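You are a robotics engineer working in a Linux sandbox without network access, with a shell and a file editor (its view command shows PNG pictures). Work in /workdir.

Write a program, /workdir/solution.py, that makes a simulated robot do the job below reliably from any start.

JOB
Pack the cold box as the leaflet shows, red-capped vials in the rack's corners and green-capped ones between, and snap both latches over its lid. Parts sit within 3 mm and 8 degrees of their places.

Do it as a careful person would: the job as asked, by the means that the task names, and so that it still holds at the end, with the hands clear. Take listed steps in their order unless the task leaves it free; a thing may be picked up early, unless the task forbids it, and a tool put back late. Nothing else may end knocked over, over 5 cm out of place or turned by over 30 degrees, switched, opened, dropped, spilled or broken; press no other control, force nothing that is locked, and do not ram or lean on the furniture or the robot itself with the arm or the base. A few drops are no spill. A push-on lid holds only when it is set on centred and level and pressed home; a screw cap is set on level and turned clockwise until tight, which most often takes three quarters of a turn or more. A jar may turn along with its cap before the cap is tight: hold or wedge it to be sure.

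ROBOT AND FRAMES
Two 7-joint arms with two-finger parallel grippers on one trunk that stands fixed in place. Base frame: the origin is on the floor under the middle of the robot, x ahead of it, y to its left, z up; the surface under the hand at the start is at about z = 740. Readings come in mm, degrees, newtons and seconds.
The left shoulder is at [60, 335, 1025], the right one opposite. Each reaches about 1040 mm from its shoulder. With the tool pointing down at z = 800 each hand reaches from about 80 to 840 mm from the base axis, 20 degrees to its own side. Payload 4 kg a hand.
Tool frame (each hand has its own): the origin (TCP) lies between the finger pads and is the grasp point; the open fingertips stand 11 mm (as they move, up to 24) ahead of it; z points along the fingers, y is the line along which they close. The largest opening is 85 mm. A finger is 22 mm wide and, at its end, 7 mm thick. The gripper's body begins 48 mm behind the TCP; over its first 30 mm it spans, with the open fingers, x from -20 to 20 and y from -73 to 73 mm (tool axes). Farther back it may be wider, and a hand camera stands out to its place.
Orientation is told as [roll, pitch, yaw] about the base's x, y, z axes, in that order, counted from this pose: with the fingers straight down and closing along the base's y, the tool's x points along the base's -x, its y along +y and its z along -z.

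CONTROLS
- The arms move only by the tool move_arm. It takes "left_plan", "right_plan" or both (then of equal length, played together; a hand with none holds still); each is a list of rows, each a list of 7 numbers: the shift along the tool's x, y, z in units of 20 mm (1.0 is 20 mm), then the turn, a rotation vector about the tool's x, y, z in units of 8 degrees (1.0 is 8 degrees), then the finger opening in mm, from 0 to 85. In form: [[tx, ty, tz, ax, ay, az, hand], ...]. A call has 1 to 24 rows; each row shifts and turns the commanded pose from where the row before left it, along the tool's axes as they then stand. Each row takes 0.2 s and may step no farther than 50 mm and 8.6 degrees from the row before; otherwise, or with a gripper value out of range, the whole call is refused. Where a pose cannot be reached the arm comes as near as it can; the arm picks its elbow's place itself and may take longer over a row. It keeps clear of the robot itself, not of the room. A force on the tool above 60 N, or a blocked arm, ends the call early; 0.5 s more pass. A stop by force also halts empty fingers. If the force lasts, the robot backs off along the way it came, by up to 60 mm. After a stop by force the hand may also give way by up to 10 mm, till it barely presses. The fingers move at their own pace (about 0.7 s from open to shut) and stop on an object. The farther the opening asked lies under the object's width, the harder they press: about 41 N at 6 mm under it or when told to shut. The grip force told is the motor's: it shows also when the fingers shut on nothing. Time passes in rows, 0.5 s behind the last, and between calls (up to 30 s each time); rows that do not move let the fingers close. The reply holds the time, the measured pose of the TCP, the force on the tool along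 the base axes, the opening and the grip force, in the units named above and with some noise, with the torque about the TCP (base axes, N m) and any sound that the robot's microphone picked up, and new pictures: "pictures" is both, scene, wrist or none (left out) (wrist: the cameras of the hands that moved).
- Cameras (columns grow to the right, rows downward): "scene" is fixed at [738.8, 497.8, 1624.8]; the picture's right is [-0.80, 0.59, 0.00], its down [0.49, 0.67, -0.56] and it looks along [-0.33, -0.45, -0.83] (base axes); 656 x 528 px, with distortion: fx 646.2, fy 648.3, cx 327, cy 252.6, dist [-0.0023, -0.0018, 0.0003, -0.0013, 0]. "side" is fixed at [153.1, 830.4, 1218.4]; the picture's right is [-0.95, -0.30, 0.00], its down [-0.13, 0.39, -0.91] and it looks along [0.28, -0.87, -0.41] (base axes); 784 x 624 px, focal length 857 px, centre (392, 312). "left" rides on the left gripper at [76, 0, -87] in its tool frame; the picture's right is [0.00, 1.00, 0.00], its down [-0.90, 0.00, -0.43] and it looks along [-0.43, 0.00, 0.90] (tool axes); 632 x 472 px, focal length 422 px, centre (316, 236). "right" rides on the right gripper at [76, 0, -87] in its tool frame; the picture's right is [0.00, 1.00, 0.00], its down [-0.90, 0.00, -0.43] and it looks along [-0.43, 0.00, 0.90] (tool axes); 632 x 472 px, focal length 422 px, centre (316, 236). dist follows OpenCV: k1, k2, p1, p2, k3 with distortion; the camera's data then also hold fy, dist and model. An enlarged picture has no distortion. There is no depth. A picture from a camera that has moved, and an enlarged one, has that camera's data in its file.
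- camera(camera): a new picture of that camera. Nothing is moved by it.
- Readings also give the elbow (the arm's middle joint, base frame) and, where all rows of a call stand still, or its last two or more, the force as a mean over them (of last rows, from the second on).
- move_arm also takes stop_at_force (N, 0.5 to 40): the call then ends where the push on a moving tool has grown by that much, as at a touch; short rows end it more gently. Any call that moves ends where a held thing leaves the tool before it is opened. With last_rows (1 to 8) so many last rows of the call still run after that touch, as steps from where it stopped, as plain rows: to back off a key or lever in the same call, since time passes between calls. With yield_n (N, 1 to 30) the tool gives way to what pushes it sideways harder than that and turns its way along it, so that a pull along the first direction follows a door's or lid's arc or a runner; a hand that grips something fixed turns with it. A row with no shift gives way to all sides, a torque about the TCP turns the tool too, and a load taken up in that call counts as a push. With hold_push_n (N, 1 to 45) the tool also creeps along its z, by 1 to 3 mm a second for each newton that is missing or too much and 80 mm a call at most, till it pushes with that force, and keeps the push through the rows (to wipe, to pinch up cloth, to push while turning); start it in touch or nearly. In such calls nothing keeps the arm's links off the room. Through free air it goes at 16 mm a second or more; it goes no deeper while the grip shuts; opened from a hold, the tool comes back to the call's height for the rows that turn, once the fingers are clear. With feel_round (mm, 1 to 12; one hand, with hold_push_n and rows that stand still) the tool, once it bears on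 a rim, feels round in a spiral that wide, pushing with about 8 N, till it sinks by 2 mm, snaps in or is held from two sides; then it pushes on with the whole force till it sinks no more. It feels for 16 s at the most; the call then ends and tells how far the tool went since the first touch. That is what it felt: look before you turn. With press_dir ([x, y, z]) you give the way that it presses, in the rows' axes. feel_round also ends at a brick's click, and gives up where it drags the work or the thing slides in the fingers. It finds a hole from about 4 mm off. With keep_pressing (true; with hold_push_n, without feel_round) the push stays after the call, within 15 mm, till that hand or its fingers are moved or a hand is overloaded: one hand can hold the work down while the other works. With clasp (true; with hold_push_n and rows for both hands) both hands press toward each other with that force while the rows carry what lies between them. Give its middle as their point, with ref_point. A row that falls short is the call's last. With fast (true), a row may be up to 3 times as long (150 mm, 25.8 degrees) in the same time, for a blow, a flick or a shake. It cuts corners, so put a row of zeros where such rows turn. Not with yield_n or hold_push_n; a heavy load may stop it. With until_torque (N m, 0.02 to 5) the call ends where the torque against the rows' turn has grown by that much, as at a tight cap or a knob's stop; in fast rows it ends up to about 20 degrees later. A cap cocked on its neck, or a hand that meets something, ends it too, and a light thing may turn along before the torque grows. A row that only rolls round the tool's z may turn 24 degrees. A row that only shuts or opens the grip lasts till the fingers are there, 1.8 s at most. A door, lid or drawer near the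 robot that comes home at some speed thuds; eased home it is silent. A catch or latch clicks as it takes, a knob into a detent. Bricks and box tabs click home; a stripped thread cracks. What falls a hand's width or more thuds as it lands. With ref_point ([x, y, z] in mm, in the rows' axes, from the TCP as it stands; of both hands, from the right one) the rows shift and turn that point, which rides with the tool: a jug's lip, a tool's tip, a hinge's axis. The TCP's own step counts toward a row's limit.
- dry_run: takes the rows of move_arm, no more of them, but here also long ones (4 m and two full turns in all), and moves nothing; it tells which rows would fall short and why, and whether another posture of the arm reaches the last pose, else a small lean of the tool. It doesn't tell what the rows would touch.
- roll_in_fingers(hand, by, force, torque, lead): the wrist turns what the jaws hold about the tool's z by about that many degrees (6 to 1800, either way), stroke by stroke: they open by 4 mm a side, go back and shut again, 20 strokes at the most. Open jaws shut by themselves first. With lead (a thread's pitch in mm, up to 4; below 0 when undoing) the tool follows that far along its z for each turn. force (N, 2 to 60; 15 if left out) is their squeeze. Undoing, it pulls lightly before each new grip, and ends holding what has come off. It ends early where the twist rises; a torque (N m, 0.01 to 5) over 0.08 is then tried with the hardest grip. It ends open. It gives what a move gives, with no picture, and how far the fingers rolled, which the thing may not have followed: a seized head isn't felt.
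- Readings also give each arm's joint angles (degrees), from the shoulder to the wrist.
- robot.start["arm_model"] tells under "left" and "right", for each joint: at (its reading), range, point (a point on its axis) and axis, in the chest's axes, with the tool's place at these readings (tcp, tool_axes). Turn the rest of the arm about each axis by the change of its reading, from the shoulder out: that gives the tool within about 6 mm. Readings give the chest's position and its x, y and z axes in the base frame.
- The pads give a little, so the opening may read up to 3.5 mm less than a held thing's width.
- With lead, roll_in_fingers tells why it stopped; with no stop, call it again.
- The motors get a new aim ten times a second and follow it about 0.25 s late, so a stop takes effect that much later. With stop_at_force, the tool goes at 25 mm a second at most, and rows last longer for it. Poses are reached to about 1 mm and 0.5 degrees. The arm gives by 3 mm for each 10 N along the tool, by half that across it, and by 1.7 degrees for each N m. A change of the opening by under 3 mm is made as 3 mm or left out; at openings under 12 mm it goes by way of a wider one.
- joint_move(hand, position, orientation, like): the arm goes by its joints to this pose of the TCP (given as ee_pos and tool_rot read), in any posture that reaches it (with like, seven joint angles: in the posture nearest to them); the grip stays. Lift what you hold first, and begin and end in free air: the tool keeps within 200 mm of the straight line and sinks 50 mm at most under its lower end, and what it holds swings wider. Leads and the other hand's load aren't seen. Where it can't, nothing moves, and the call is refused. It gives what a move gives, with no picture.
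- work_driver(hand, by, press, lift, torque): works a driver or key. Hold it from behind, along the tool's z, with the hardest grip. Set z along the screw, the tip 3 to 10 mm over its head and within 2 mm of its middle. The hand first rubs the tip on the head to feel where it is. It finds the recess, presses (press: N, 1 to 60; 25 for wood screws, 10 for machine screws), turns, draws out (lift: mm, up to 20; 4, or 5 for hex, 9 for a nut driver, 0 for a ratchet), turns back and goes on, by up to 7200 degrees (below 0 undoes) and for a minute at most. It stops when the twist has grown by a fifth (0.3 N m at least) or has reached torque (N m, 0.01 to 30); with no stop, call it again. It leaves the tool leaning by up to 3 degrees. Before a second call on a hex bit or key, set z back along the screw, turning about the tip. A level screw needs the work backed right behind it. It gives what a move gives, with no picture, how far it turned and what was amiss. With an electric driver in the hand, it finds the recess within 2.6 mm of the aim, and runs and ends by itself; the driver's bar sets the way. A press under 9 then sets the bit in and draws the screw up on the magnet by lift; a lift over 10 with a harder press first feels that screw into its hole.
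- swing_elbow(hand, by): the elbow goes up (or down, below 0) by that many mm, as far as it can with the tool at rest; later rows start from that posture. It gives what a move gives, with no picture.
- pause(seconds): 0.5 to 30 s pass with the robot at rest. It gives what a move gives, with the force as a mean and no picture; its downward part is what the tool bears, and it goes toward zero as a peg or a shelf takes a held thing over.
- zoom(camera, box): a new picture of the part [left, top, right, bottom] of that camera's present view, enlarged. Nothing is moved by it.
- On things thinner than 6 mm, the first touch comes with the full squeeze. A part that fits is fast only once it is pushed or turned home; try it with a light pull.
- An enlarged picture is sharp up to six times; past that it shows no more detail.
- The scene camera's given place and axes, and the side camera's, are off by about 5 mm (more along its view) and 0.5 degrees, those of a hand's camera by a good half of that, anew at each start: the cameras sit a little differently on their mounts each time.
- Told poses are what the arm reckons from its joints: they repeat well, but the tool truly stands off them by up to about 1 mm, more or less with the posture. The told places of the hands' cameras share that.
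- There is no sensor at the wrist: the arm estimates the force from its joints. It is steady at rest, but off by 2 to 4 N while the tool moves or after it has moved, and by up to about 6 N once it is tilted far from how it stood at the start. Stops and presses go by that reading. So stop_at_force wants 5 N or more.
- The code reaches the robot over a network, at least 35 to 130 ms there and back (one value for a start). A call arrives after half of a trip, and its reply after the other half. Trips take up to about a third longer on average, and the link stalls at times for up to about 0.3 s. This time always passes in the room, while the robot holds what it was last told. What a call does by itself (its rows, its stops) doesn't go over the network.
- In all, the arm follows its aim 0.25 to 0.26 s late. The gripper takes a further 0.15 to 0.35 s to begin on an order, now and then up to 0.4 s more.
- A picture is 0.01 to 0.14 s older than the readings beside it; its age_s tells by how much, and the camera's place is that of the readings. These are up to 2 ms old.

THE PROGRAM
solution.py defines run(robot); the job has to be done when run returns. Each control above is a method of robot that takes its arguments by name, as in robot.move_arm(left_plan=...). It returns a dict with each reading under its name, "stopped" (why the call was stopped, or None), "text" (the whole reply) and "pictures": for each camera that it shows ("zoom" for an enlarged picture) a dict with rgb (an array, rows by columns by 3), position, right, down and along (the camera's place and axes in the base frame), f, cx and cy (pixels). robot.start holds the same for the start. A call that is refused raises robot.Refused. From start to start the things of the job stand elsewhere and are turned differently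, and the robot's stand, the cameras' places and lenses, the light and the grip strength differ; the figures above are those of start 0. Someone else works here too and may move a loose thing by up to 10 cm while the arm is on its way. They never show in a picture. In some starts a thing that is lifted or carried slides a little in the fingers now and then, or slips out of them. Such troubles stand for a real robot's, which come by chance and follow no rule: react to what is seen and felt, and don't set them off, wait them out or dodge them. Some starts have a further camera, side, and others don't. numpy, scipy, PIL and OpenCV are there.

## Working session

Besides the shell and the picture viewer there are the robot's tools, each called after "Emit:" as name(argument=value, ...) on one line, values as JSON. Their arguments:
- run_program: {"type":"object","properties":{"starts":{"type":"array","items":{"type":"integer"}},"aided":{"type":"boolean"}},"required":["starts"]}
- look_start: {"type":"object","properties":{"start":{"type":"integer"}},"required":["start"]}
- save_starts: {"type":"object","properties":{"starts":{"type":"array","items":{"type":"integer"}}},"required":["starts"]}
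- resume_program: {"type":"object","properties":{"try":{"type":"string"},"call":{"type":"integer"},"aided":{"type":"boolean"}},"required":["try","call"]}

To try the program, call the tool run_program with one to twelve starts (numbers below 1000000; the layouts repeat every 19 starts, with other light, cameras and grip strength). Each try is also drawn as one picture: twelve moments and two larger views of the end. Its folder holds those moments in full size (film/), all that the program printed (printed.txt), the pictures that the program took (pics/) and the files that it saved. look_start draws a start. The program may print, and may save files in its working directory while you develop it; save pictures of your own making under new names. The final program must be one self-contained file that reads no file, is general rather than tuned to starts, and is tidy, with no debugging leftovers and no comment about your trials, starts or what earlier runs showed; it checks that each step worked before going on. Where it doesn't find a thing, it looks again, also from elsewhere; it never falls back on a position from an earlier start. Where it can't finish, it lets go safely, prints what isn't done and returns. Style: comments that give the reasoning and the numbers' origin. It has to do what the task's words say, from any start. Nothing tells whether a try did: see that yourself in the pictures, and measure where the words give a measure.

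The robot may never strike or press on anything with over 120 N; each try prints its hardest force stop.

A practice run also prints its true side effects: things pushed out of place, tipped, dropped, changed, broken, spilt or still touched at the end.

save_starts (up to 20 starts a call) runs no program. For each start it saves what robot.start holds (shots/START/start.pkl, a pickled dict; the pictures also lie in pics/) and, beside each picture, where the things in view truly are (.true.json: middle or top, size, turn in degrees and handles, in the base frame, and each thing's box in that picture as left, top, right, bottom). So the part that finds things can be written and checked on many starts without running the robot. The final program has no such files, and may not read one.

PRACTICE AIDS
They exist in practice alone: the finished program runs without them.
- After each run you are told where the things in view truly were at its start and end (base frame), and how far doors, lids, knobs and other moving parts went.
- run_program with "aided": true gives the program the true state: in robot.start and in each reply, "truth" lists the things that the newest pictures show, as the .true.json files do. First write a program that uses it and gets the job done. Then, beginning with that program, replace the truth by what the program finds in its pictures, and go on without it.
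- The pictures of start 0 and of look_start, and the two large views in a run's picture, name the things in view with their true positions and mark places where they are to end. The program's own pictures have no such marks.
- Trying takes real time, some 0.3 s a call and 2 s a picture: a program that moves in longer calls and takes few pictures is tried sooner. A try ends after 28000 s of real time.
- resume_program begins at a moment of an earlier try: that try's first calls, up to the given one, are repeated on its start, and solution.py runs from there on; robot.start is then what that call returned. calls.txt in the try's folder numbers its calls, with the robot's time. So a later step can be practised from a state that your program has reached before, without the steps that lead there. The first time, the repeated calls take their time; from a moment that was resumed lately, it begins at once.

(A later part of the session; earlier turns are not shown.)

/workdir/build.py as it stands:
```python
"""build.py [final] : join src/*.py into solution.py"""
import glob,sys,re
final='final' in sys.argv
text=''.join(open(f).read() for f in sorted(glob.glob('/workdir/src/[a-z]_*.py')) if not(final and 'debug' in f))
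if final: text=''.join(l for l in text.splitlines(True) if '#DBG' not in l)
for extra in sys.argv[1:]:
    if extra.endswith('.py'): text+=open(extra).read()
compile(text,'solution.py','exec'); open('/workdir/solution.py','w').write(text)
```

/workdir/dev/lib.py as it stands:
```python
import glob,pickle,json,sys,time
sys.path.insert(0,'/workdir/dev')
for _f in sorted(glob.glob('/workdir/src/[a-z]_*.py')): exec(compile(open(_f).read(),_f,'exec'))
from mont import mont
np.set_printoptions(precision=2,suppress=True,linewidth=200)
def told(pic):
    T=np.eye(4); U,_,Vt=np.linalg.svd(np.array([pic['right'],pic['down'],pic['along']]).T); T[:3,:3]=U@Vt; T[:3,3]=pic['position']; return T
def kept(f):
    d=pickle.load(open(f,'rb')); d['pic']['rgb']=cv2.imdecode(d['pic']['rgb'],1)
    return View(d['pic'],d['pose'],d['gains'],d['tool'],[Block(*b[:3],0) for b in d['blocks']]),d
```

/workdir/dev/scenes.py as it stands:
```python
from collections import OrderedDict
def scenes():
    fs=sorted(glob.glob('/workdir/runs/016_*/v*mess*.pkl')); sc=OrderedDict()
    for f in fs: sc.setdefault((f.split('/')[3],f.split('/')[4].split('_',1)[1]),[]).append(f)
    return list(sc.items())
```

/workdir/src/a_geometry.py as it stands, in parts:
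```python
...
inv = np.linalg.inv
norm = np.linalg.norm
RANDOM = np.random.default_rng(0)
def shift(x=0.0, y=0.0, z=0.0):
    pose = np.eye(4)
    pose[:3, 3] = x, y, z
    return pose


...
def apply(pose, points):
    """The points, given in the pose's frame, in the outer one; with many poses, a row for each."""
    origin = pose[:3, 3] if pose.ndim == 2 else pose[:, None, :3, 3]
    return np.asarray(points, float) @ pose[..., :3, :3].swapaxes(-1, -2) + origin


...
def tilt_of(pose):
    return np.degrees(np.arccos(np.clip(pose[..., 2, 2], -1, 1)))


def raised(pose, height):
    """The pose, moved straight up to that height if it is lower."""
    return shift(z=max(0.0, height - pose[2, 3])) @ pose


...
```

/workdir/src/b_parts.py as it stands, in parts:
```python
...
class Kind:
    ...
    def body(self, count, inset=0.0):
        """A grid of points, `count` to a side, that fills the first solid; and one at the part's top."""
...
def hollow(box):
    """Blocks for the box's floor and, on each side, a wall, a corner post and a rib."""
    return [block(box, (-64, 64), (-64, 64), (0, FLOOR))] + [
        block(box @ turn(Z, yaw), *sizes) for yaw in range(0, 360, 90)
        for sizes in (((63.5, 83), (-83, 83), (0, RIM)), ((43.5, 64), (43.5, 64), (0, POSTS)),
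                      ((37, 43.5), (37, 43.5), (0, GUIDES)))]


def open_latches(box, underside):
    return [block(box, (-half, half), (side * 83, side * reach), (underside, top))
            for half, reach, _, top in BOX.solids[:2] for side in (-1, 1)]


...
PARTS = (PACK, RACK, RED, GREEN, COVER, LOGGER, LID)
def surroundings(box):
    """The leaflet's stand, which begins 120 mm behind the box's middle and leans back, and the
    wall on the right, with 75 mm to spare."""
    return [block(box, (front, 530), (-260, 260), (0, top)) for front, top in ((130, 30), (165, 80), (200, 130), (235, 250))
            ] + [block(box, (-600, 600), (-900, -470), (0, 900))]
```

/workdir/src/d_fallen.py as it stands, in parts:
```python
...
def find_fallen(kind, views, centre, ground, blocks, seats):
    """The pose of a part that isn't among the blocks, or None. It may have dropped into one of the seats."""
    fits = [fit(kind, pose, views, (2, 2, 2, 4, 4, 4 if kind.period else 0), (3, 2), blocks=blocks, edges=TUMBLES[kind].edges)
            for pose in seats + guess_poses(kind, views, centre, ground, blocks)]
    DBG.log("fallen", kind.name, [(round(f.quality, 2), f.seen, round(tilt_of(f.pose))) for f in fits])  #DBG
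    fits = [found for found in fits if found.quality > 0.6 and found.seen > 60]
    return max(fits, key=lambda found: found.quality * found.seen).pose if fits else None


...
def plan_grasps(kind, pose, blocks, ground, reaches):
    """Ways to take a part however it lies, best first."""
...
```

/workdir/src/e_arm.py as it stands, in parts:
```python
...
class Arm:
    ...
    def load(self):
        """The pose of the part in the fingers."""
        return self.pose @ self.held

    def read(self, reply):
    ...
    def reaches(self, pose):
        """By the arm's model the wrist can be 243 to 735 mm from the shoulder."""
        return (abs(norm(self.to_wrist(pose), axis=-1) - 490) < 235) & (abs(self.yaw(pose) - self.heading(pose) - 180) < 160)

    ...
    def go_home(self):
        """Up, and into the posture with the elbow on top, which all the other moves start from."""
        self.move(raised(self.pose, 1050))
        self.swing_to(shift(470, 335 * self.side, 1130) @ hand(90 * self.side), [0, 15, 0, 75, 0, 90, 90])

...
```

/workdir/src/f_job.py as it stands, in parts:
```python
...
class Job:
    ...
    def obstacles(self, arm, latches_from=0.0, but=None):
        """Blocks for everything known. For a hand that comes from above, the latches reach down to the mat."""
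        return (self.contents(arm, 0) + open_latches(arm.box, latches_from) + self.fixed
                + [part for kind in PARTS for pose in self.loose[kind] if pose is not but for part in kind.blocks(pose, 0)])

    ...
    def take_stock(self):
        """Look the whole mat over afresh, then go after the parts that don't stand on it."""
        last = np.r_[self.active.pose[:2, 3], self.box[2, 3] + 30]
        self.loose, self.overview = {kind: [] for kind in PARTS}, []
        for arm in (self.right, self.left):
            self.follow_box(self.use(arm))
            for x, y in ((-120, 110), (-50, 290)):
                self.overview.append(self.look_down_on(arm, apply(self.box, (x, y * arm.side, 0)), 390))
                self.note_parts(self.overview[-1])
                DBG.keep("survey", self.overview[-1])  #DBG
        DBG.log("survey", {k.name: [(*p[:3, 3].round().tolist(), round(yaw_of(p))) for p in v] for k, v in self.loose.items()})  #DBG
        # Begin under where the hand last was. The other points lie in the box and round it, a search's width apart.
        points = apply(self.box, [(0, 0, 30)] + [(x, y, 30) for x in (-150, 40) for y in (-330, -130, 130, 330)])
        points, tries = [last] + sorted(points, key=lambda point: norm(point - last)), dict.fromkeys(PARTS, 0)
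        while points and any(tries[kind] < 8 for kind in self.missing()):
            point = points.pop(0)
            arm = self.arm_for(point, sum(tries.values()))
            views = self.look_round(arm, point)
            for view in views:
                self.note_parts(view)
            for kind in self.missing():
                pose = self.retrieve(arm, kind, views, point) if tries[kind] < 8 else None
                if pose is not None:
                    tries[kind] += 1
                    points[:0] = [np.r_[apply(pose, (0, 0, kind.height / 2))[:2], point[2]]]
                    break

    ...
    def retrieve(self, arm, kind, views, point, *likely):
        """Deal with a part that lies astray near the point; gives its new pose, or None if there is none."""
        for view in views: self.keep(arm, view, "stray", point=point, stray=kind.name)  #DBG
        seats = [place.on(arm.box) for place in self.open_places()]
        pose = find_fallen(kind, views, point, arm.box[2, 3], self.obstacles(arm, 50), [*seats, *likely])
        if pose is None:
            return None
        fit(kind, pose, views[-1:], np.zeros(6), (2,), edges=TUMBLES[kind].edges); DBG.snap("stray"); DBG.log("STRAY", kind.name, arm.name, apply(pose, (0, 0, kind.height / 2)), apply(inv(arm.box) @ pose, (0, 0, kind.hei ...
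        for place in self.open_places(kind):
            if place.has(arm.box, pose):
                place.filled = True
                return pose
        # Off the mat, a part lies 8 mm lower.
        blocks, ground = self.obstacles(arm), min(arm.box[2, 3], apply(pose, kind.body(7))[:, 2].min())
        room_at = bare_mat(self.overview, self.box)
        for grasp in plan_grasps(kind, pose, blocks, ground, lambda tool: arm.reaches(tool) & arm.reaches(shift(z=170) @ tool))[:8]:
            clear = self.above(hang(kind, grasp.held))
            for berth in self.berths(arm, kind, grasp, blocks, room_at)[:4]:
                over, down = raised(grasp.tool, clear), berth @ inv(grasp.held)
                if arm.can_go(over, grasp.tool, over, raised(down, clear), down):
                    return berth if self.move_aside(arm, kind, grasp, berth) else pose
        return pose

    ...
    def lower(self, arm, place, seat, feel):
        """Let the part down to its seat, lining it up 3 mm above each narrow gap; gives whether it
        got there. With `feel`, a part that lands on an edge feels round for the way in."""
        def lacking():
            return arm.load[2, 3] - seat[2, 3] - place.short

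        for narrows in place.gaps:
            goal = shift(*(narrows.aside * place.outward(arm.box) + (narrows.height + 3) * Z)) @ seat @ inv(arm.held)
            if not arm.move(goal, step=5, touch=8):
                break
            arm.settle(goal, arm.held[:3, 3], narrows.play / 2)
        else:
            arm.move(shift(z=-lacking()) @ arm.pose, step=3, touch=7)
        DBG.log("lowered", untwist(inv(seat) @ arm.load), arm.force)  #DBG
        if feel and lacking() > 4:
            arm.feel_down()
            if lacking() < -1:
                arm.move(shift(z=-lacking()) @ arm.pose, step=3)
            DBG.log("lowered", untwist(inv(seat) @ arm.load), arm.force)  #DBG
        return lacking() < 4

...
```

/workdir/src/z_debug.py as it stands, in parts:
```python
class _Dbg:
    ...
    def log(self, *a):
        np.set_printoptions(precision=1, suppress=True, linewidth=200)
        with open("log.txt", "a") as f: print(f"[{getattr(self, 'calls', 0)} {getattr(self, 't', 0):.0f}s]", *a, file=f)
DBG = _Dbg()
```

```bash
cd /workdir && python3 - <<'EOF'
p='/workdir/src/f_job.py'; s=open(p).read()
s=s.replace("points[:0] = [np.r_[apply(pose, (0, 0, kind.height / 2))[:2], point[2]]]","points[:0] = np.r_[apply(pose, (0, 0, kind.height / 2))[:2], point[2]], point")
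s=s.replace("if feel and lacking() > 4:","if feel and lacking() > 3:").replace("return lacking() < 4","return lacking() <= 3")
s=s.replace('''        pose = find_fallen(kind, views, point, arm.box[2, 3], self.obstacles(arm, 50), [*seats, *likely])
''','''        pose = find_fallen(kind, views, point, arm.box[2, 3], self.obstacles(arm, 50), [*seats, *likely])
''')
open(p,'w').write(s)
p='/workdir/src/d_fallen.py'; s=open(p).read()
s=s.replace('''It may have dropped into one of the seats."""
''','''It may have dropped into one of the seats."""
    if len(views) < 2:
        return None
''')
open(p,'w').write(s)
p='/workdir/src/e_arm.py'; s=open(p).read()
s=s.replace("raised(self.pose, 1050)","raised(self.pose, 1130)")
open(p,'w').write(s)
EOF
cat > dev/x_feel.py <<'EOF'

def run(robot, plain=run):
    seat_of = Job.seat_of; lower = Job.lower
    def off(self, arm, place, seat, feel):
        a = RANDOM.uniform(0, 6.28); r = 1.0 + place.gaps[-1].play
        DBG.log("OFFSET", place.kind.name, round(r * math.cos(a), 1), round(r * math.sin(a), 1))
        return lower(self, arm, place, shift(r * math.cos(a), r * math.sin(a)) @ seat, True)
    Job.lower = off
    plain(robot)
EOF
python3 build.py dev/x_feel.py
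cat > dev/t_search.py <<'EOF'
exec(open('/workdir/dev/lib.py').read()); exec(open('/workdir/dev/scenes.py').read())
S=scenes(); ims=[]; DBG.log=lambda *a: LOG.append(' '.join(map(str,a)))
KIND={k.name:k for k in PARTS}
class R: start=pickle.load(open('/workdir/shots/0/start.pkl','rb'))
for i in map(int,sys.argv[2:]):
    LOG=[]
    vs,ds=zip(*[kept(f) for f in S[i][1]]); d=ds[-1]; box=d['box']
    th={}
    for dd in ds:
        for t in (dd['truth']['things'] if isinstance(dd['truth'],dict) else dd['truth']): th[tuple(t['centre'])]=t
    word=S[i][0][1][:-4].split('_')[1]
    tilted=[t for t in th.values() if t.get('tilt',0)>8 and word in t['name']]
    if not tilted: continue
    kind=[k for k in PARTS if k.name in tilted[0]['name']][0]
    known=[b for n,ps in d['packed'].items() for p in ps for b in KIND[n].blocks(box@p,0)]+[b for n,ps in d['loose'].items() for p in ps for b in KIND[n].blocks(p,0)]
    blocks=hollow(box)+known+surroundings(box)
    t0=time.time(); pose=find_fallen(kind,list(vs),np.array(d['point']),box[2,3],blocks+open_latches(box,50),[])
    t1=time.time()
    if pose is None: print(i,kind.name[:9],'NONE',tilted[0]['tilt'],LOG,flush=True); continue
    c=apply(pose,(0,0,kind.height/2)); t=min([t for t in th.values() if kind.name in t['name']],key=lambda t:norm(c-t['centre']))
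    arm=Arm(R,'left' if apply(inv(box),c)[1]>-70 else 'right')
    g=plan_grasps(kind,pose,blocks+open_latches(box,0),min(box[2,3],apply(pose,kind.body(7))[:,2].min()),lambda tool: arm.reaches(tool) & arm.reaches(shift(z=170) @ tool))
    print(i,kind.name[:9],apply(inv(box),c).round(),f"d{norm(c-t['centre']):.1f} t{tilt_of(pose):.0f}/{t['tilt']} {t1-t0:.0f}s {time.time()-t1:.0f}s",LOG[-1][:90],flush=True)
    pickle.dump((kind.name,pose,[tuple(b) for b in blocks],box),open(f'/tmp/stray{i}.pkl','wb'))
EOF
mkdir -p /tmp/w && cd /tmp/w && (OMP_NUM_THREADS=1 timeout 500 python3 /workdir/dev/t_search.py x $(seq 0 2 47) > a.txt 2>&1 & OMP_NUM_THREADS=1 timeout 500 python3 /workdir/dev/t_search.py x $(seq 1 2 47) > b.txt 2>&1; wait); cat a.txt b.txt | cut -c1-220
```

```text
0 red-cappe [  0. -13.  44.] d1.0 t90/90 13s 25s grasps 36 w38 r3.1 m0 0.8| w38 r3.0 m0 0.8| w38 r3.0 m0 0.8| w38 r3.0 m0 0.8| w38 r3.4 m0 
2 red-cappe [-95. -90.   9.] d0.8 t90/90 14s 26s grasps 36 w15 r4.1 m8 10.3| w15 r4.0 m8 10.3| w15 r4.1 m8 10.2| w15 r4.1 m8 10.1| w15 r4.0
6 coolant p [-71.  67. 149.] d1.4 t0/0 18s 21s grasps 30 w19 r4.5 m8 13.0| w19 r4.2 m8 13.0| w19 r4.6 m8 13.0| w19 r4.3 m8 13.0| w19 r5.0
8 red-cappe [28. 28. 51.] d0.7 t48/48 13s 25s grasps 4 w16 r0.9 m0 -3.5| w16 r-1.7 m8 -9.1| w16 r-2.1 m8 -11.0| w16 r-2.4 m8 -14.9| w16 
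10 red-cappe [29. 28. 51.] d0.9 t47/48 13s 24s grasps 4 w16 r0.5 m0 -3.7| w16 r0.0 m0 -7.2| w16 r-0.5 m0 -9.6| w16 r-0.4 m0 -11.7| w16 r-
12 coolant p [  4. -25.  58.] d0.9 t90/90 16s 28s grasps 38 w19 r4.0 m4 8.2| w19 r4.0 m4 8.2| w56 r4.1 m4 8.2| w56 r4.1 m4 8.2| w56 r4.3 m4 
14 vial rack NONE 87 ['fallen vial rack [(np.float64(0.28), np.int64(41), 98), (np.float64(0.29), np.int64(39), 97), (np.float64(0.25), np.int64(62), 104), (np.float64(0.28), np.int64(64), 105)]']
16 coolant p [ -7. -22.  58.] d1.4 t90/90 16s 30s grasps 30 w56 r2.9 m4 6.6| w56 r2.9 m4 6.6| w56 r2.9 m4 6.6| w56 r2.9 m4 6.6| w56 r2.6 m4 
18 vial rack NONE 47 ['fallen vial rack [(np.float64(0.35), np.int64(78), 100), (np.float64(0.38), np.int64(83), 104), (np.float64(0.28), np.int64(75), 102), (np.float64(0.28), np.int64(75), 106)]']
20 green-cap [-63. 106.   7.] d1.1 t91/90 13s 23s grasps 36 w38 r1.0 m0 -3.6| w38 r0.9 m0 -3.7| w38 r1.1 m0 -3.7| w38 r1.1 m0 -3.7| w38 r0.9
24 red-cappe [ 24. -15.  43.] d1.0 t79/79 11s 24s grasps 2 w16 r-0.6 m0 -12.9| w16 r-1.7 m0 -18.3| w16 r-3.0 m8 -18.7| w16 r-4.2 m8 -23.2| w
26 red-cappe [ 23. -16.  44.] d1.6 t79/79 12s 23s grasps 8 w16 r0.3 m0 -3.9| w15 r-0.0 m0 -6.1| w15 r-0.1 m0 -6.4| w15 r-0.4 m0 -8.2| w16 r-
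38 vial rack [-39.   4. 141.] d0.8 t19/19 26s 21s grasps 30 w16 r4.0 m8 12.3| w16 r4.2 m8 12.3| w16 r4.1 m8 12.2| w16 r4.3 m8 12.2| w16 r4.0
1 red-cappe [ -3. -23.  43.] d0.4 t92/91 13s 24s grasps 36 w38 r0.8 m0 -2.6| w38 r0.8 m0 -2.6| w38 r0.7 m0 -3.2| w38 r0.8 m0 -3.2| w38 r0.8
3 red-cappe [ -2. -23.  43.] d1.1 t92/91 14s 25s grasps 36 w38 r0.7 m0 -3.1| w38 r0.7 m0 -3.2| w38 r0.8 m0 -4.0| w38 r0.8 m0 -4.0| w38 r0.5
5 coolant p [-2. -4. 24.] d1.4 t89/90 17s 30s grasps 5 w15 r-0.4 m0 -11.9| w15 r-0.9 m0 -12.8| w15 r-1.2 m0 -14.1| w15 r-2.1 m0 -20.3| w
7 coolant p [-20.  19.  65.] d0.7 t86/88 17s 28s grasps 30 w56 r2.1 m0 -3.5| w56 r1.9 m0 -3.7| w56 r1.9 m0 -3.7| w56 r1.1 m0 -4.0| w56 r1.5
9 red-cappe [28. 28. 51.] d1.2 t48/48 13s 25s grasps 3 w16 r0.6 m0 -3.2| w16 r-1.7 m8 -9.2| w16 r-1.9 m8 -10.0| w16 r-2.9 m8 -15.0| w16 
11 red-cappe [ 24. -28.  42.] d1.4 t92/91 12s 24s grasps 6 w16 r-1.7 m0 -16.4| w16 r-1.6 m0 -16.4| w16 r-1.8 m0 -17.7| w16 r-2.1 m0 -20.5| w
13 vial rack NONE 87 ['fallen vial rack [(np.float64(0.38), np.int64(92), 93), (np.float64(0.32), np.int64(149), 92), (np.float64(0.25), np.int64(62), 100), (np.float64(0.3), np.int64(153), 92)]']
15 vial rack NONE 87 ['fallen vial rack [(np.float64(0.26), np.int64(77), 105), (np.float64(0.39), np.int64(95), 106), (np.float64(0.3), np.int64(73), 104), (np.float64(0.28), np.int64(67), 104)]']
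17 vial rack NONE 47 ['fallen vial rack [(np.float64(0.43), np.int64(106), 103), (np.float64(0.4), np.int64(97), 106), (np.float64(0.37), np.int64(92), 103), (np.float64(0.35), np.int64(92), 96)]']
19 vial rack NONE 47 ['fallen vial rack [(np.float64(0.49), np.int64(119), 102), (np.float64(0.31), np.int64(74), 104), (np.float64(0.39), np.int64(102), 104), (np.float64(0.38), np.int64(91), 102)]']
21 green-cap [-18.  10.  44.] d0.9 t60/61 12s 22s grasps 3 w16 r-1.9 m8 -10.4| w16 r-1.9 m8 -10.9| w16 r-2.9 m8 -15.2| w15 r-3.2 m8 -19.2| w
23 temperatu NONE 73 ['fallen temperature logger [(np.float64(0.5), np.int64(83), 96), (np.float64(0.48), np.int64(77), 84), (np.float64(0.52), np.int64(91), 97), (np.float64(0.52), np.int64(94), 98)]']
25 red-cappe NONE 79 ['fallen red-capped vial [(np.float64(0.36), np.int64(76), 163), (np.float64(0.38), np.int64(79), 163), (np.float64(0.34), np.int64(54), 145), (np.float64(0.35), np.int64(82), 151)]']
27 red-cappe [ 24. -16.  44.] d1.7 t78/79 12s 22s grasps 2 w16 r0.2 m0 -4.3| w15 r-0.3 m0 -8.9| w16 r-4.0 m8 -23.3| w16 r-3.7 m8 -23.4| w15 
29 temperatu NONE 109 ['fallen temperature logger [(np.float64(1.0), np.int64(55), 67), (np.float64(1.0), np.int64(55), 67), (np.float64(1.0), np.int64(55), 64), (np.float64(1.0), np.int64(54), 65)]']
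31 inner cov NONE 35 ['fallen inner cover [(np.float64(0.31), np.int64(177), 2), (np.float64(0.39), np.int64(233), 2), (np.float64(0.32), np.int64(179), 2), (np.float64(0.36), np.int64(215), 2)]']
35 temperatu [-25. -31. 104.] d1.1 t15/14 12s 5s grasps 6 w46 r4.1 m8 12.0| w46 r3.9 m8 11.9| w46 r4.1 m8 11.3| w46 r4.0 m8 11.3| w46 r4.1 
```

Emit:
run_program(starts=[5,11,14,6])

```text
start 5: the program ran to its end; ended at 790 s after 476 calls; force stops 0; side effects: none; picture: runs/019_start5/film.png
truly, at the start (base frame, mm): blue cold box middle [528.0, 30.0, 805.0], turned -89.0 degrees; coolant pack middle [387.0, 368.0, 782.0], turned 1.0 degrees; coolant pack middle [388.0, 315.0, 782.0], turned 1.0 degrees; coolant pack middle [388.0, 262.0, 782.0], turned 1.0 degrees; coolant pack middle [389.0, 209.0, 782.0], turned 1.0 degrees; white vial rack middle [380.0, 18.0, 780.0], turned 5.0 degrees; red-capped vial middle [402.0, -57.0, 767.0], turned -139.0 degrees; green-capped vial middle [400.0, 113.0, 767.0], turned -139.0 degrees; red-capped vial middle [402.0, -102.0, 767.0], turned -99.0 degrees; green-capped vial middle [400.0, 158.0, 767.0], turned -99.0 degrees; green-capped vial middle [366.0, 119.0, 767.0], turned 86.0 degrees; red-capped vial middle [357.0, -57.0, 767.0], turned -59.0 degrees; green-capped vial middle [355.0, 158.0, 767.0], turned -19.0 degrees; red-capped vial middle [357.0, -102.0, 767.0], turned -19.0 degrees; grey inner cover middle [570.0, 363.0, 754.0], turned 107.0 degrees; yellow temperature logger middle [361.0, -251.0, 756.0], turned -62.0 degrees
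truly, at the end (base frame, mm): blue cold box middle [528.0, 32.0, 805.0], turned -89.0 degrees; coolant pack middle [528.0, -23.0, 798.0], turned 1.0 degrees; coolant pack middle [474.0, 32.0, 798.0], turned -89.0 degrees; coolant pack middle [582.0, 33.0, 798.0], turned 91.0 degrees; coolant pack middle [526.0, 86.0, 798.0], turned -179.0 degrees; white vial rack middle [529.0, 31.0, 796.0], turned 91.0 degrees; red-capped vial middle [553.0, 56.0, 787.0], turned -72.0 degrees; green-capped vial middle [554.0, 31.0, 787.0], turned -135.0 degrees; red-capped vial middle [503.0, 55.0, 787.0], turned -85.0 degrees; green-capped vial middle [528.0, 56.0, 787.0], turned 113.0 degrees; green-capped vial middle [503.0, 31.0, 787.0], turned -8.0 degrees; red-capped vial middle [504.0, 5.0, 787.0], turned -105.0 degrees; green-capped vial middle [529.0, 5.0, 787.0], turned -19.0 degrees; red-capped vial middle [554.0, 5.0, 787.0], turned -154.0 degrees; grey inner cover middle [528.0, 31.0, 841.0], turned 91.0 degrees; yellow temperature logger middle [528.0, 30.0, 847.0], turned -107.0 degrees

start 11: the program ran to its end; ended at 761 s after 469 calls; force stops 0; side effects: none; picture: runs/019_start11/film.png
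truly, at the start (base frame, mm): blue cold box middle [539.0, 24.0, 805.0], turned -93.0 degrees; coolant pack middle [421.0, 371.0, 782.0], turned -3.0 degrees; coolant pack middle [418.0, 318.0, 782.0], turned -3.0 degrees; coolant pack middle [415.0, 265.0, 782.0], turned -3.0 degrees; coolant pack middle [412.0, 213.0, 782.0], turned -3.0 degrees; white vial rack middle [381.0, 33.0, 780.0], turned -93.0 degrees; red-capped vial middle [408.0, -54.0, 767.0], turned -143.0 degrees; green-capped vial middle [417.0, 116.0, 767.0], turned -143.0 degrees; red-capped vial middle [405.0, -99.0, 767.0], turned -103.0 degrees; green-capped vial middle [419.0, 161.0, 767.0], turned -103.0 degrees; green-capped vial middle [372.0, 119.0, 767.0], turned -63.0 degrees; red-capped vial middle [363.0, -51.0, 767.0], turned -63.0 degrees; green-capped vial middle [374.0, 164.0, 767.0], turned -23.0 degrees; red-capped vial middle [340.0, -113.0, 767.0], turned 123.0 degrees; grey inner cover middle [587.0, 296.0, 754.0], turned 172.0 degrees; yellow temperature logger middle [362.0, -238.0, 756.0], turned 157.0 degrees
truly, at the end (base frame, mm): blue cold box middle [541.0, 23.0, 805.0], turned -95.0 degrees; coolant pack middle [536.0, -31.0, 798.0], turned -5.0 degrees; coolant pack middle [487.0, 28.0, 798.0], turned -95.0 degrees; coolant pack middle [595.0, 18.0, 798.0], turned 86.0 degrees; coolant pack middle [544.0, 77.0, 798.0], turned 175.0 degrees; white vial rack middle [541.0, 23.0, 796.0], turned -95.0 degrees; red-capped vial middle [569.0, 47.0, 787.0], turned -75.0 degrees; green-capped vial middle [565.0, 21.0, 787.0], turned -176.0 degrees; red-capped vial middle [518.0, 50.0, 787.0], turned -62.0 degrees; green-capped vial middle [544.0, 48.0, 787.0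], turned 24.0 degrees; green-capped vial middle [516.0, 26.0, 787.0], turned -158.0 degrees; red-capped vial middle [514.0, 1.0, 787.0], turned -113.0 degrees; green-capped vial middle [539.0, -2.0, 787.0], turned -29.0 degrees; red-capped vial middle [564.0, -4.0, 787.0], turned -23.0 degrees; grey inner cover middle [540.0, 22.0, 841.0], turned 175.0 degrees; yellow temperature logger middle [541.0, 22.0, 847.0], turned 155.0 degrees

start 14: the program ran to its end; ended at 943 s after 549 calls; force stops 0; side effects: none; picture: runs/019_start14/film.png
truly, at the start (base frame, mm): blue cold box middle [432.0, 30.0, 805.0], turned -90.0 degrees; coolant pack middle [295.0, 370.0, 782.0], turned 0.0 degrees; coolant pack middle [295.0, 317.0, 782.0], turned 0.0 degrees; coolant pack middle [295.0, 264.0, 782.0], turned 0.0 degrees; coolant pack middle [295.0, 211.0, 782.0], turned 0.0 degrees; white vial rack middle [274.0, 30.0, 780.0], turned -90.0 degrees; red-capped vial middle [305.0, -55.0, 767.0], turned -140.0 degrees; green-capped vial middle [321.0, 104.0, 767.0], turned -145.0 degrees; red-capped vial middle [305.0, -100.0, 767.0], turned -100.0 degrees; green-capped vial middle [320.0, 178.0, 767.0], turned -148.0 degrees; green-capped vial middle [260.0, 115.0, 767.0], turned -60.0 degrees; red-capped vial middle [260.0, -55.0, 767.0], turned -60.0 degrees; green-capped vial middle [269.0, 172.0, 767.0], turned 116.0 degrees; red-capped vial middle [267.0, -117.0, 767.0], turned 18.0 degrees; grey inner cover middle [446.0, 368.0, 754.0], turned -166.0 degrees; yellow temperature logger middle [268.0, -230.0, 756.0], turned 145.0 degrees
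truly, at the end (base frame, mm): blue cold box middle [433.0, 30.0, 805.0], turned -90.0 degrees; coolant pack middle [434.0, -24.0, 798.0], turned 0.0 degrees; coolant pack middle [378.0, 29.0, 798.0], turned -90.0 degrees; coolant pack middle [486.0, 29.0, 798.0], turned 90.0 degrees; coolant pack middle [431.0, 84.0, 798.0], turned -180.0 degrees; white vial rack middle [432.0, 30.0, 796.0], turned -91.0 degrees; red-capped vial middle [458.0, 54.0, 787.0], turned -81.0 degrees; green-capped vial middle [457.0, 30.0, 787.0], turned -146.0 degrees; red-capped vial middle [408.0, 55.0, 787.0], turned 2.0 degrees; green-capped vial middle [408.0, 30.0, 787.0], turned -154.0 degrees; red-capped vial middle [407.0, 4.0, 787.0], turned -107.0 degrees; green-capped vial middle [432.0, 5.0, 787.0], turned -63.0 degrees; red-capped vial middle [457.0, 4.0, 787.0], turned 62.0 degrees; grey inner cover middle [433.0, 30.0, 841.0], turned -180.0 degrees; yellow temperature logger middle [432.0, 230.0, 756.0], turned 55.0 degrees; white cold box lid middle [430.0, -225.0, 771.0], turned -90.0 degrees
Setback: the coolant pack left the fingers
Setback: the right arm fell short of its aim
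Setback: the right arm fell short of its aim
Setback: the right arm fell short of its aim
Setback: the right arm fell short of its aim
Setback: the right arm fell short of its aim
Could not stand back: the left arm fell short of its aim
Not done: temperature logger, lid, right latch, left latch

start 6: the program ran to its end; ended at 999 s after 580 calls; force stops 0; side effects: none; picture: runs/019_start6/film.png
truly, at the start (base frame, mm): blue cold box middle [582.0, 30.0, 805.0], turned -90.0 degrees; coolant pack middle [445.0, 370.0, 782.0], turned 0.0 degrees; coolant pack middle [445.0, 317.0, 782.0], turned 0.0 degrees; coolant pack middle [445.0, 264.0, 782.0], turned 0.0 degrees; coolant pack middle [445.0, 211.0, 782.0], turned 0.0 degrees; white vial rack middle [424.0, 30.0, 780.0], turned -90.0 degrees; red-capped vial middle [455.0, -55.0, 767.0], turned -140.0 degrees; green-capped vial middle [455.0, 115.0, 767.0], turned -140.0 degrees; red-capped vial middle [455.0, -100.0, 767.0], turned -100.0 degrees; green-capped vial middle [455.0, 160.0, 767.0], turned -100.0 degrees; green-capped vial middle [410.0, 115.0, 767.0], turned -60.0 degrees; red-capped vial middle [410.0, -55.0, 767.0], turned -60.0 degrees; green-capped vial middle [416.0, 178.0, 767.0], turned -163.0 degrees; red-capped vial middle [397.0, -97.0, 767.0], turned 114.0 degrees; grey inner cover middle [628.0, 262.0, 754.0], turned 164.0 degrees; yellow temperature logger middle [419.0, -158.0, 756.0], turned 30.0 degrees
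truly, at the end (base frame, mm): blue cold box middle [581.0, 30.0, 805.0], turned -87.0 degrees; coolant pack middle [583.0, -25.0, 798.0], turned 3.0 degrees; coolant pack middle [528.0, 28.0, 798.0], turned -87.0 degrees; coolant pack middle [635.0, 33.0, 798.0], turned 93.0 degrees; coolant pack middle [578.0, 84.0, 798.0], turned -177.0 degrees; white vial rack middle [582.0, 31.0, 796.0], turned -87.0 degrees; red-capped vial middle [606.0, 57.0, 787.0], turned -76.0 degrees; green-capped vial middle [608.0, 32.0, 787.0], turned -94.0 degrees; red-capped vial middle [557.0, 55.0, 787.0], turned -53.0 degrees; green-capped vial middle [581.0, 56.0, 787.0], turned 54.0 degrees; green-capped vial middle [557.0, 30.0, 787.0], turned -150.0 degrees; red-capped vial middle [558.0, 5.0, 787.0], turned -100.0 degrees; green-capped vial middle [583.0, 6.0, 787.0], turned -161.0 degrees; red-capped vial middle [609.0, 7.0, 787.0], turned -16.0 degrees; grey inner cover middle [582.0, 30.0, 841.0], turned -177.0 degrees; yellow temperature logger middle [583.0, 31.0, 847.0], turned -170.0 degrees
Setback: the box is not where it was
Setback: the temperature logger left the fingers
```

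```bash
cd /workdir && grep -h -A3 -B1 felt runs/019_start5/log.txt | grep -E "felt|lowered|placed" | cut -c1-260 | head -40; echo; for s in 5 6 11 14; do grep -c felt runs/019_start$s/log.txt; grep -c "OFFSET" runs/019_start$s/log.txt; done; echo; tail -48 runs/019_start14/log.txt | cut -c1-230
```

```text
[191 324s] lowered [-0.7  0.1 13.1 -0.1 -0.   0.1] [ 0.4 -0.7  0.9]
[192 342s] felt [ -0.5   1.4 -15.6] [ 1.1 -4.7 10.7] ["right joints allow a turn about the tool's z of: [230.0, -210.0]", 'the right tool went since the first touch: [-0.4, 0.8, -1.4]']
[193 343s] lowered [-0.9  3.1 -1.9 -0.   0.5 -0.5] [ 2.7 -2.8  1.2]
[196 347s] placed [-2.2  0.5 -0.6  0.   0.  -0. ] [0.66, 23.0, 35.0, 0.48]
[290 485s] felt [  0.1   3.6 -12.6] [-1.7  0.3  1.6] ["left joints allow a turn about the tool's z of: [70.0, -360.0]", 'the left tool went since the first touch: [0.2, 3.6, -12.5]', 'stopped in row 2 (left hand): it sank and bears again, or is held from two s
[291 486s] lowered [ 0.8  1.9  4.1 -0.2 -0.1  0.4] [-1.8  1.  -0.5]
[294 489s] placed [ 0.4 -0.   0.2  0.   0.  -0. ] [0.84, 21.0, 25.0, 0.75]
[344 564s] lowered [-0.5  0.5 15.8  0.1  0.2 -0.2] [-1.2 -0.7  0.7]
[345 582s] felt [-1.7 -0.2 -2.4] [-1.   0.6  8.1] ["left joints allow a turn about the tool's z of: [70.0, -360.0]", 'the left tool went since the first touch: [-1.8, -0.1, -2.5]']
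[345 582s] lowered [-0.1 -0.9 13.4  0.4 -0.  -0.3] [-1.   0.6  8.1]

3
17
7
20
2
17
4
15

[421 696s] lowered [-0.  -1.7 16.7 -0.1 -0.1  0.3] [ 0.5 -1.4 -1.4]
[422 709s] STOP stopped in row 2 (left hand): it sank and bears again, or is held from two sides; the commanded pose [] [432.9  30.6 861.4] [0.4 1.3 0.2] 53.2
[422 709s] felt [  1.4   1.1 -16.8] [0.4 1.3 0.2] ["left joints allow a turn about the tool's z of: [160.0, -290.0]", 'the left tool went since the first touch: [0.8, 0.4, -3.9]', 'stopped in row 2 (left hand): it sank and bears a
[422 709s] lowered [ 1.9 -0.9 -0.1 -0.7 -1.2  1.7] [0.4 1.3 0.2]
[425 712s] placed [ 0.2  0.9 -0.2  0.   0.  -0.2] [0.99, 132.0, 133.0, 0.11]
[432 727s] fallen temperature logger [(np.float64(0.0), np.int64(0), 0), (np.float64(0.0), np.int64(0), 0), (np.float64(0.79), np.int64(208), 2), (np.float64(0.81), np.int64(215), 3), (np.float64(0.81), np.int64(214), 2), (np.floa
[432 727s] STRAY temperature logger right [ 268.2 -229.2  757.1] [-167.1 -258.1    9.8] 3
[432 727s] grasps 6 w46 r4.0 m8 12.9| w46 r4.5 m8 12.9| w46 r4.2 m8 12.9| w46 r4.3 m8 12.8| w46 r4.0 m8 12.8|
[432 727s] berths 600 40.362797
[433 727s] dry every row is in reach
[433 727s] aside temperature logger w 46 open 54 up [0. 0. 1.] lean 3 to [  0. 200.   0.] 6
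[437 752s] settled 2 [-0.2  0.2 -0.2] [0.1 0.2 0.2]
[438 754s] down [ 1.   0.3  0.2 -0.  -0.2 -0.2] [-0.7  1.9  1.4]
[440 756s] closed 45.5 46 [-0.5  1.9  1.7]
[443 760s] load 0.5 56 SLID [-0.2  1.1 -0.5  1.7 -0.2 -0. ] [1.0, 54.0, 54.0, 0.33] 45.5
[447 773s] set down [ 0.2  0.1  0.8 -0.1 -0.2  0.1] [0.3 0.4 2.8]
[452 782s] box refit [-0.81, -0.5, 0.19, -0.28] [1.0, 96.0, 96.0, 0.12]
[459 795s] box refit [-0.59, -0.05, -0.32, -0.3] [1.0, 96.0, 96.0, 0.12]
[463 800s] survey {'coolant pack': [], 'vial rack': [], 'red-capped vial': [], 'green-capped vial': [], 'inner cover': [], 'temperature logger': [(432.0, 229.0, 749.0, 0)], 'lid': [(430.0, -224.0, 749.0, 0)]}
[466 806s] elbow right -59 [ 39.  45. -21.  69.   7.  56.  34.]
[467 807s] grasp temperature logger [431.  231.2 748.4] -0.0 (270, 0, 0) 30.8
[469 810s] SHORT [ 0.5  0.2 72.5  0.1  0.  -0.1] [431.  231.2 808.2] [ 53.  60. -11.  40.  10.  81.  30.]
[469 810s] SETBACK the right arm fell short of its aim [430.7 230.7 880.7] [ -1.2 201.5 132.1]
[472 814s] box refit [0.06, 0.17, -0.03, -0.01] [1.0, 96.0, 96.0, 0.12]
[479 827s] box refit [-0.08, -0.03, -0.15, 0.01] [1.0, 96.0, 96.0, 0.12]
[483 833s] survey {'coolant pack': [], 'vial rack': [], 'red-capped vial': [], 'green-capped vial': [], 'inner cover': [], 'temperature logger': [(432.0, 229.0, 748.0, 0)], 'lid': [(430.0, -224.0, 749.0, 0)]}
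[486 839s] grasp temperature logger [431.2 231.1 748.5] -0.0 (285, 0, 0) 30.3
[488 842s] SHORT [ 0.6  0.1 67.7 -0.1 -0.1  0. ] [431.2 231.1 808.3] [ 51.  61. -17.  40.  15.  81.  43.]
[488 842s] SETBACK the right arm fell short of its aim [431.4 230.4 876. ] [ -0.3 201.2 127.6]
[491 846s] box refit [0.05, -0.01, 0.23, 0.02] [1.0, 96.0, 96.0, 0.12]
[498 859s] box refit [-0.15, 0.15, 0.08, -0.06] [1.0, 96.0, 96.0, 0.12]
[502 865s] survey {'coolant pack': [], 'vial rack': [], 'red-capped vial': [], 'green-capped vial': [], 'inner cover': [], 'temperature logger': [(431.0, 229.0, 748.0, 0)], 'lid': [(430.0, -224.0, 748.0, 0)]}
[505 871s] grasp temperature logger [431.2 230.9 747.9] -0.0 (270, 0, 0) 30.1
[507 874s] SHORT [-0.4 -0.5 67.9 -0.2 -0.2  0.1] [431.2 230.9 807.7] [56. 60. -1. 40.  1. 80. 34.]
[507 874s] SETBACK the right arm fell short of its aim [431.9 231.  875.6] [  0.1 201.7 127.1]
[510 878s] box refit [0.17, -0.07, -0.11, 0.0] [1.0, 96.0, 96.0, 0.12]
[517 891s] box refit [-0.07, 0.02, -0.04, 0.03] [1.0, 96.0, 96.0, 0.12]
[521 897s] survey {'coolant pack': [], 'vial rack': [], 'red-capped vial': [], 'green-capped vial': [], 'inner cover': [], 'temperature logger': [(432.0, 229.0, 749.0, 0)], 'lid': [(430.0, -224.0, 749.0, 0)]}
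[524 903s] grasp temperature logger [431.1 231.  748.2] -0.0 (270, 0, 0) 30.5
[526 906s] SHORT [-0.2  0.3 68.6 -0.1 -0.4 -0.1] [431.1 231.  808. ] [54. 60. -6. 41.  5. 80. 31.]
[526 906s] SETBACK the right arm fell short of its aim [430.9 230.7 876.6] [ -0.7 201.3 128.1]
[529 912s] box refit [-0.28, -0.06, -0.24, -0.01] [1.0, 96.0, 96.0, 0.12]
[536 925s] box refit [0.38, -0.02, 0.16, 0.08] [1.0, 96.0, 96.0, 0.12]
[540 931s] survey {'coolant pack': [], 'vial rack': [], 'red-capped vial': [], 'green-capped vial': [], 'inner cover': [], 'temperature logger': [(432.0, 229.0, 749.0, 0)], 'lid': [(430.0, -224.0, 749.0, 0)]}
[543 937s] grasp temperature logger [431.2 231.  747.9] -0.0 (255, 0, 0) 30.3
[545 940s] SHORT [-0.5 -0.4 75.4  0.3 -0.   0.1] [431.2 231.  807.8] [58. 59.  7. 39. -6. 82. 21.]
[545 940s] SETBACK the right arm fell short of its aim [431.3 231.4 883.2] [ -0.4 202.1 134.6]
[548 943s] SHORT [  0.7  -0.  -41.3  -0.   -0.    0. ] [ 380.4  358.8 1130. ] [ 7.  1. 13. 98. -0. 81. 96.]
```

```bash
cd /workdir && grep -B8 -A30 SETBACK runs/019_start6/log.txt | cut -c1-200 | grep -v settled
```

```text
[443 755s] grasp temperature logger [ 418.6 -157.9  749.8] -0.0 (270, 0, 0) 33.7
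[445 758s] pick 28 [ 418.6 -157.8  749.8] -0.0 [0.97, 70.0, 72.0, 0.12]
[447 760s] pick 0 [ 418.7 -158.2  749.2] -0.0 [1.0, 72.0, 72.0, 0.09]
[448 762s] closed 45.5 46 [0.4 0.8 4.6]
[449 763s] grasped [-0.4  0.   0.   0.   0.   0. ] [1.0, 57.0, 57.0, 0.11]
[453 770s] load 0.44 55 SLID [ 0.   0.3 -0.7  1.8 -0.   0. ] [1.0, 55.0, 55.0, 0.19] 45.1
[453 770s] box refit [-0.94, -0.62, 0.93, 0.8] [0.27, 20.0, 74.0, 0.25]
[453 770s] SETBACK the box is not where it was [583.4  30.9 917.4] [  0.8   0.1 168.9]
[454 772s] STOP stopped in row 10 (right hand): the held thing left the tool; the commanded pose is now the measured ['heard: thud'] [ 441.5 -130.7  928.1] [0.1 0.  0.3] 8.8
[454 772s] SETBACK the temperature logger left the fingers [ 441.5 -130.7  928.1] [-141.1 -161.5  179.6]
[456 775s] box refit [-1.83, -1.57, -0.14, 2.53] [1.0, 96.0, 96.0, 0.12]
[463 786s] box refit [-1.62, -1.25, -0.03, 2.56] [1.0, 96.0, 96.0, 0.12]
[467 792s] survey {'coolant pack': [], 'vial rack': [], 'red-capped vial': [], 'green-capped vial': [], 'inner cover': [], 'temperature logger': [(507.0, -103.0, 748.0, 0)], 'lid': [(596.0, -183.0, 74
[474 804s] fallen temperature logger [(np.float64(0.06), np.int64(2), 1), (np.float64(0.0), np.int64(0), 0), (np.float64(0.76), np.int64(201), 4), (np.float64(0.73), np.int64(194), 4), (np.float64(0.7
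[474 804s] STRAY temperature logger right [ 506.8 -102.5  756.1] [ -79.8 -128.8    7.4] 4
[474 804s] grasps 6 w46 r4.1 m8 11.7| w46 r4.0 m8 11.5| w46 r3.8 m8 11.3| w46 r3.9 m8 11.2| w46 r3.9 m8 11.1|
[474 804s] berths 600 37.950394
[475 804s] dry every row is in reach
[475 804s] aside temperature logger w 46 open 55 up [0. 0. 1.] lean 12 to [-150. -210.    0.] 9
[484 834s] down [ 0.1 -0.  -0.5  0.1 -0.   0.1] [ 0.5 -0.7  1.3]
[486 837s] closed 45.5 46 [ 0.4 -0.3  1.3]
[489 840s] load 0.35 55 SLID [-0.3  0.8  0.7 -0.4  2.9  0. ] [0.9, 52.0, 58.0, 0.34] 45.5
[493 852s] STOP stopped in row 8 (right hand): the force on the tool changed by as much as was asked; the commanded  [] [ 431.8 -189.2  778.4] [-1.4  0.2  1.5] 45.5
[494 853s] set down [ 0.2  0.3  0.9 -0.1 -0.  -0.4] [-1.2  0.2  1.3]
[499 861s] box refit [-0.07, -0.4, 0.25, 0.04] [1.0, 96.0, 96.0, 0.12]
[506 872s] box refit [0.19, -0.4, 0.09, 0.0] [1.0, 96.0, 96.0, 0.12]
[510 878s] survey {'coolant pack': [], 'vial rack': [], 'red-capped vial': [], 'green-capped vial': [], 'inner cover': [], 'temperature logger': [(440.0, -186.0, 748.0, 0)], 'lid': [(596.0, -183.0, 74
[513 882s] grasp temperature logger [ 440.5 -186.9  749.3] -0.0 (270, 0, 0) 19.2
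[515 884s] pick 28 [ 440.6 -186.9  749.3] -0.0 [0.97, 70.0, 72.0, 0.12]
[517 887s] pick 0 [ 440.6 -187.   748.7] -0.0 [0.85, 61.0, 72.0, 0.11]
[518 889s] closed 45.5 46 [ 1.4 -0.7  1.6]
[519 890s] grasped [-0.4 -0.   0.   0.   0.  -0. ] [0.96, 55.0, 57.0, 0.11]
[523 896s] load 0.82 57 SLID [-0.  -0.  -0.4  1.1 -0.   0. ] [0.98, 56.0, 57.0, 0.19] 45.5
[523 896s] box refit [-0.1, -0.02, 0.13, -0.08] [1.0, 74.0, 74.0, 0.09]
[523 896s] base [0.62, 0.92, 86.96, -0.0] [1.0, 37.0, 37.0, 0.16]
[523 896s] OFFSET temperature logger 1.2 -0.9
[533 905s] lowered [-0.3  0.1 -0.5  0.   0.2  0.3] [-1.2  0.2  2.8]
```

```bash
cd /workdir && python3 - <<'EOF'
import re,glob
for f in sorted(glob.glob('runs/019_*/log.txt')):
    L=open(f).read().split('\n'); kind=None
    for i,l in enumerate(L):
        if 'OFFSET' in l: kind=l.split('OFFSET')[1]
        if ' felt ' in l:
            prev=[x for x in L[:i] if 'lowered' in x][-1]; nxt=[x for x in L[i:i+4] if 'lowered' in x or 'placed' in x]
            box=[x for x in L[i:] if 'box refit' in x][:1]
            print(f[9:16],kind[:8],kind[-9:],'|',prev.split('lowered')[1].split(']')[0][:17],'| felt',l.split('felt')[1].split(']')[0],'|',' '.join(x.split('s] ')[1].split(']')[0][:26] for x in nxt),'|',box and box[0].split('refit')[1][:28])
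EOF
```

```text
start11  red-cap  1.5 -0.1 |  [-0.9  0.3 14.9  | felt  [ 0.9 -1.5 -4.2 | lowered [-1.5  2.  10.7 -0 |  [0.29, -0.05, -0.1, -0.01] 
start11  lid -0.  -0.1 1.8 |  [ 0.8 -0.8  2.6  | felt  [-0.2 -3.5 -4.2 | lowered [ 1.4 -3.3 -1.6  1 placed [ 1.  -2.3  0.1  0. | []
start14  coolant  -0.6 1.8 |  [ 1.2  0.1 68.3  | felt  [ 1.1 -1.2 -3.8 | lowered [ 2.8 -0.7 64.5  0 |  [0.07, 0.17, 0.16, 0.14] [1
start14  vial ra  0.4 -1.8 |  [-0.   0.7 37.3  | felt  [ -1.7   2.4 -37.9 | lowered [-0.9  2.1 -0.6 -0 placed [-0.3  0.3  0.2  0. |  [1.19, -0.62, 0.03, 0.44] [
start14  red-cap l 0.2 1.5 |  [-0.   0.2 14.7  | felt  [  1.4  -2.2 -15.  | lowered [ 2.2 -1.   4.7 -0 placed [ 0.7 -1.6 -0.9  0. |  [0.32, 0.4, -0.48, -0.01] [
start14  inner c  -1.4 1.5 |  [-0.  -1.7 16.7  | felt  [  1.4   1.1 -16.8 | lowered [ 1.9 -0.9 -0.1 -0 placed [ 0.2  0.9 -0.2  0. |  [-0.81, -0.5, 0.19, -0.28] 
start5/  red-cap l 1.4 0.5 |  [-0.7  0.1 13.1  | felt  [ -0.5   1.4 -15.6 | lowered [-0.9  3.1 -1.9 -0 placed [-2.2  0.5 -0.6  0. |  [0.26, 0.69, -0.02, 0.15] [
start5/  green-c  0.3 -1.5 |  [ 0.1 -0.5 14.7  | felt  [  0.1   3.6 -12.6 | lowered [ 0.8  1.9  4.1 -0 placed [ 0.4 -0.   0.2  0. |  [0.05, 0.28, -0.26, -0.02] 
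start5/  green-c  1.4 -0.4 |  [-0.5  0.5 15.8  | felt  [-1.7 -0.2 -2.4 | lowered [-0.1 -0.9 13.4  0 |  [-0.05, 0.21, -0.1, -0.07] 
start6/  red-cap  1.3 -0.7 |  [ 0.2 -0.3 14.7  | felt  [-0.1  1.2 -3.4 | lowered [-0.7  0.7 11.2  0 |  [-0.04, 0.12, 0.03, 0.07] [
start6/  red-cap  -1.4 0.6 |  [-0.4  0.7 12.1  | felt  [ -1.9  -0.3 -15.9 | lowered [-1.  -1.6  4.6 -1 placed [-0.8  0.2 -1.6  0. |  [-0.26, 0.07, 0.04, -0.01] 
start6/  red-cap  1.4 -0.5 |  [-0.7  0.3 14.5  | felt  [ 0.6  0.6 -2.  | lowered [-1.5  0.1 12.5 -0 |  [0.52, -0.1, -0.05, -0.05] 
start6/  green-c  1.5 -0.3 |  [-0.1 -0.  13.8  | felt  [ -3.3   3.1 -14.5 | lowered [ 4.2 -1.8 -0.8 -0 placed [-0.5  0.9 -2.7  0. |  [0.47, 0.47, -0.04, -0.06] 
start6/  green-c  1.5 -0.3 |  [-0.1  0.2 14.7  | felt  [-1.4 -0.5 -2.7 | lowered [ 0.4 -0.9 11.9  0 |  [0.13, -0.07, -0.26, 0.03] 
start6/  inner c -0.4 -2.0 |  [-0.2 -0.3 21.5  | felt  [  0.    3.4 -10.6 | lowered [-0.9  2.5 10.9 -1 |  [-0.94, -0.62, 0.93, 0.8] [
start6/  inner c r 2.0 0.2 |  [-0.4 -0.7 26.3  | felt  [ -1.9  -0.9 -26.6 | lowered [-2.6 -1.9 -0.3 -0 placed [-0.7 -1.3  0.4  0. |  [-0.94, -0.62, 0.93, 0.8] [
```

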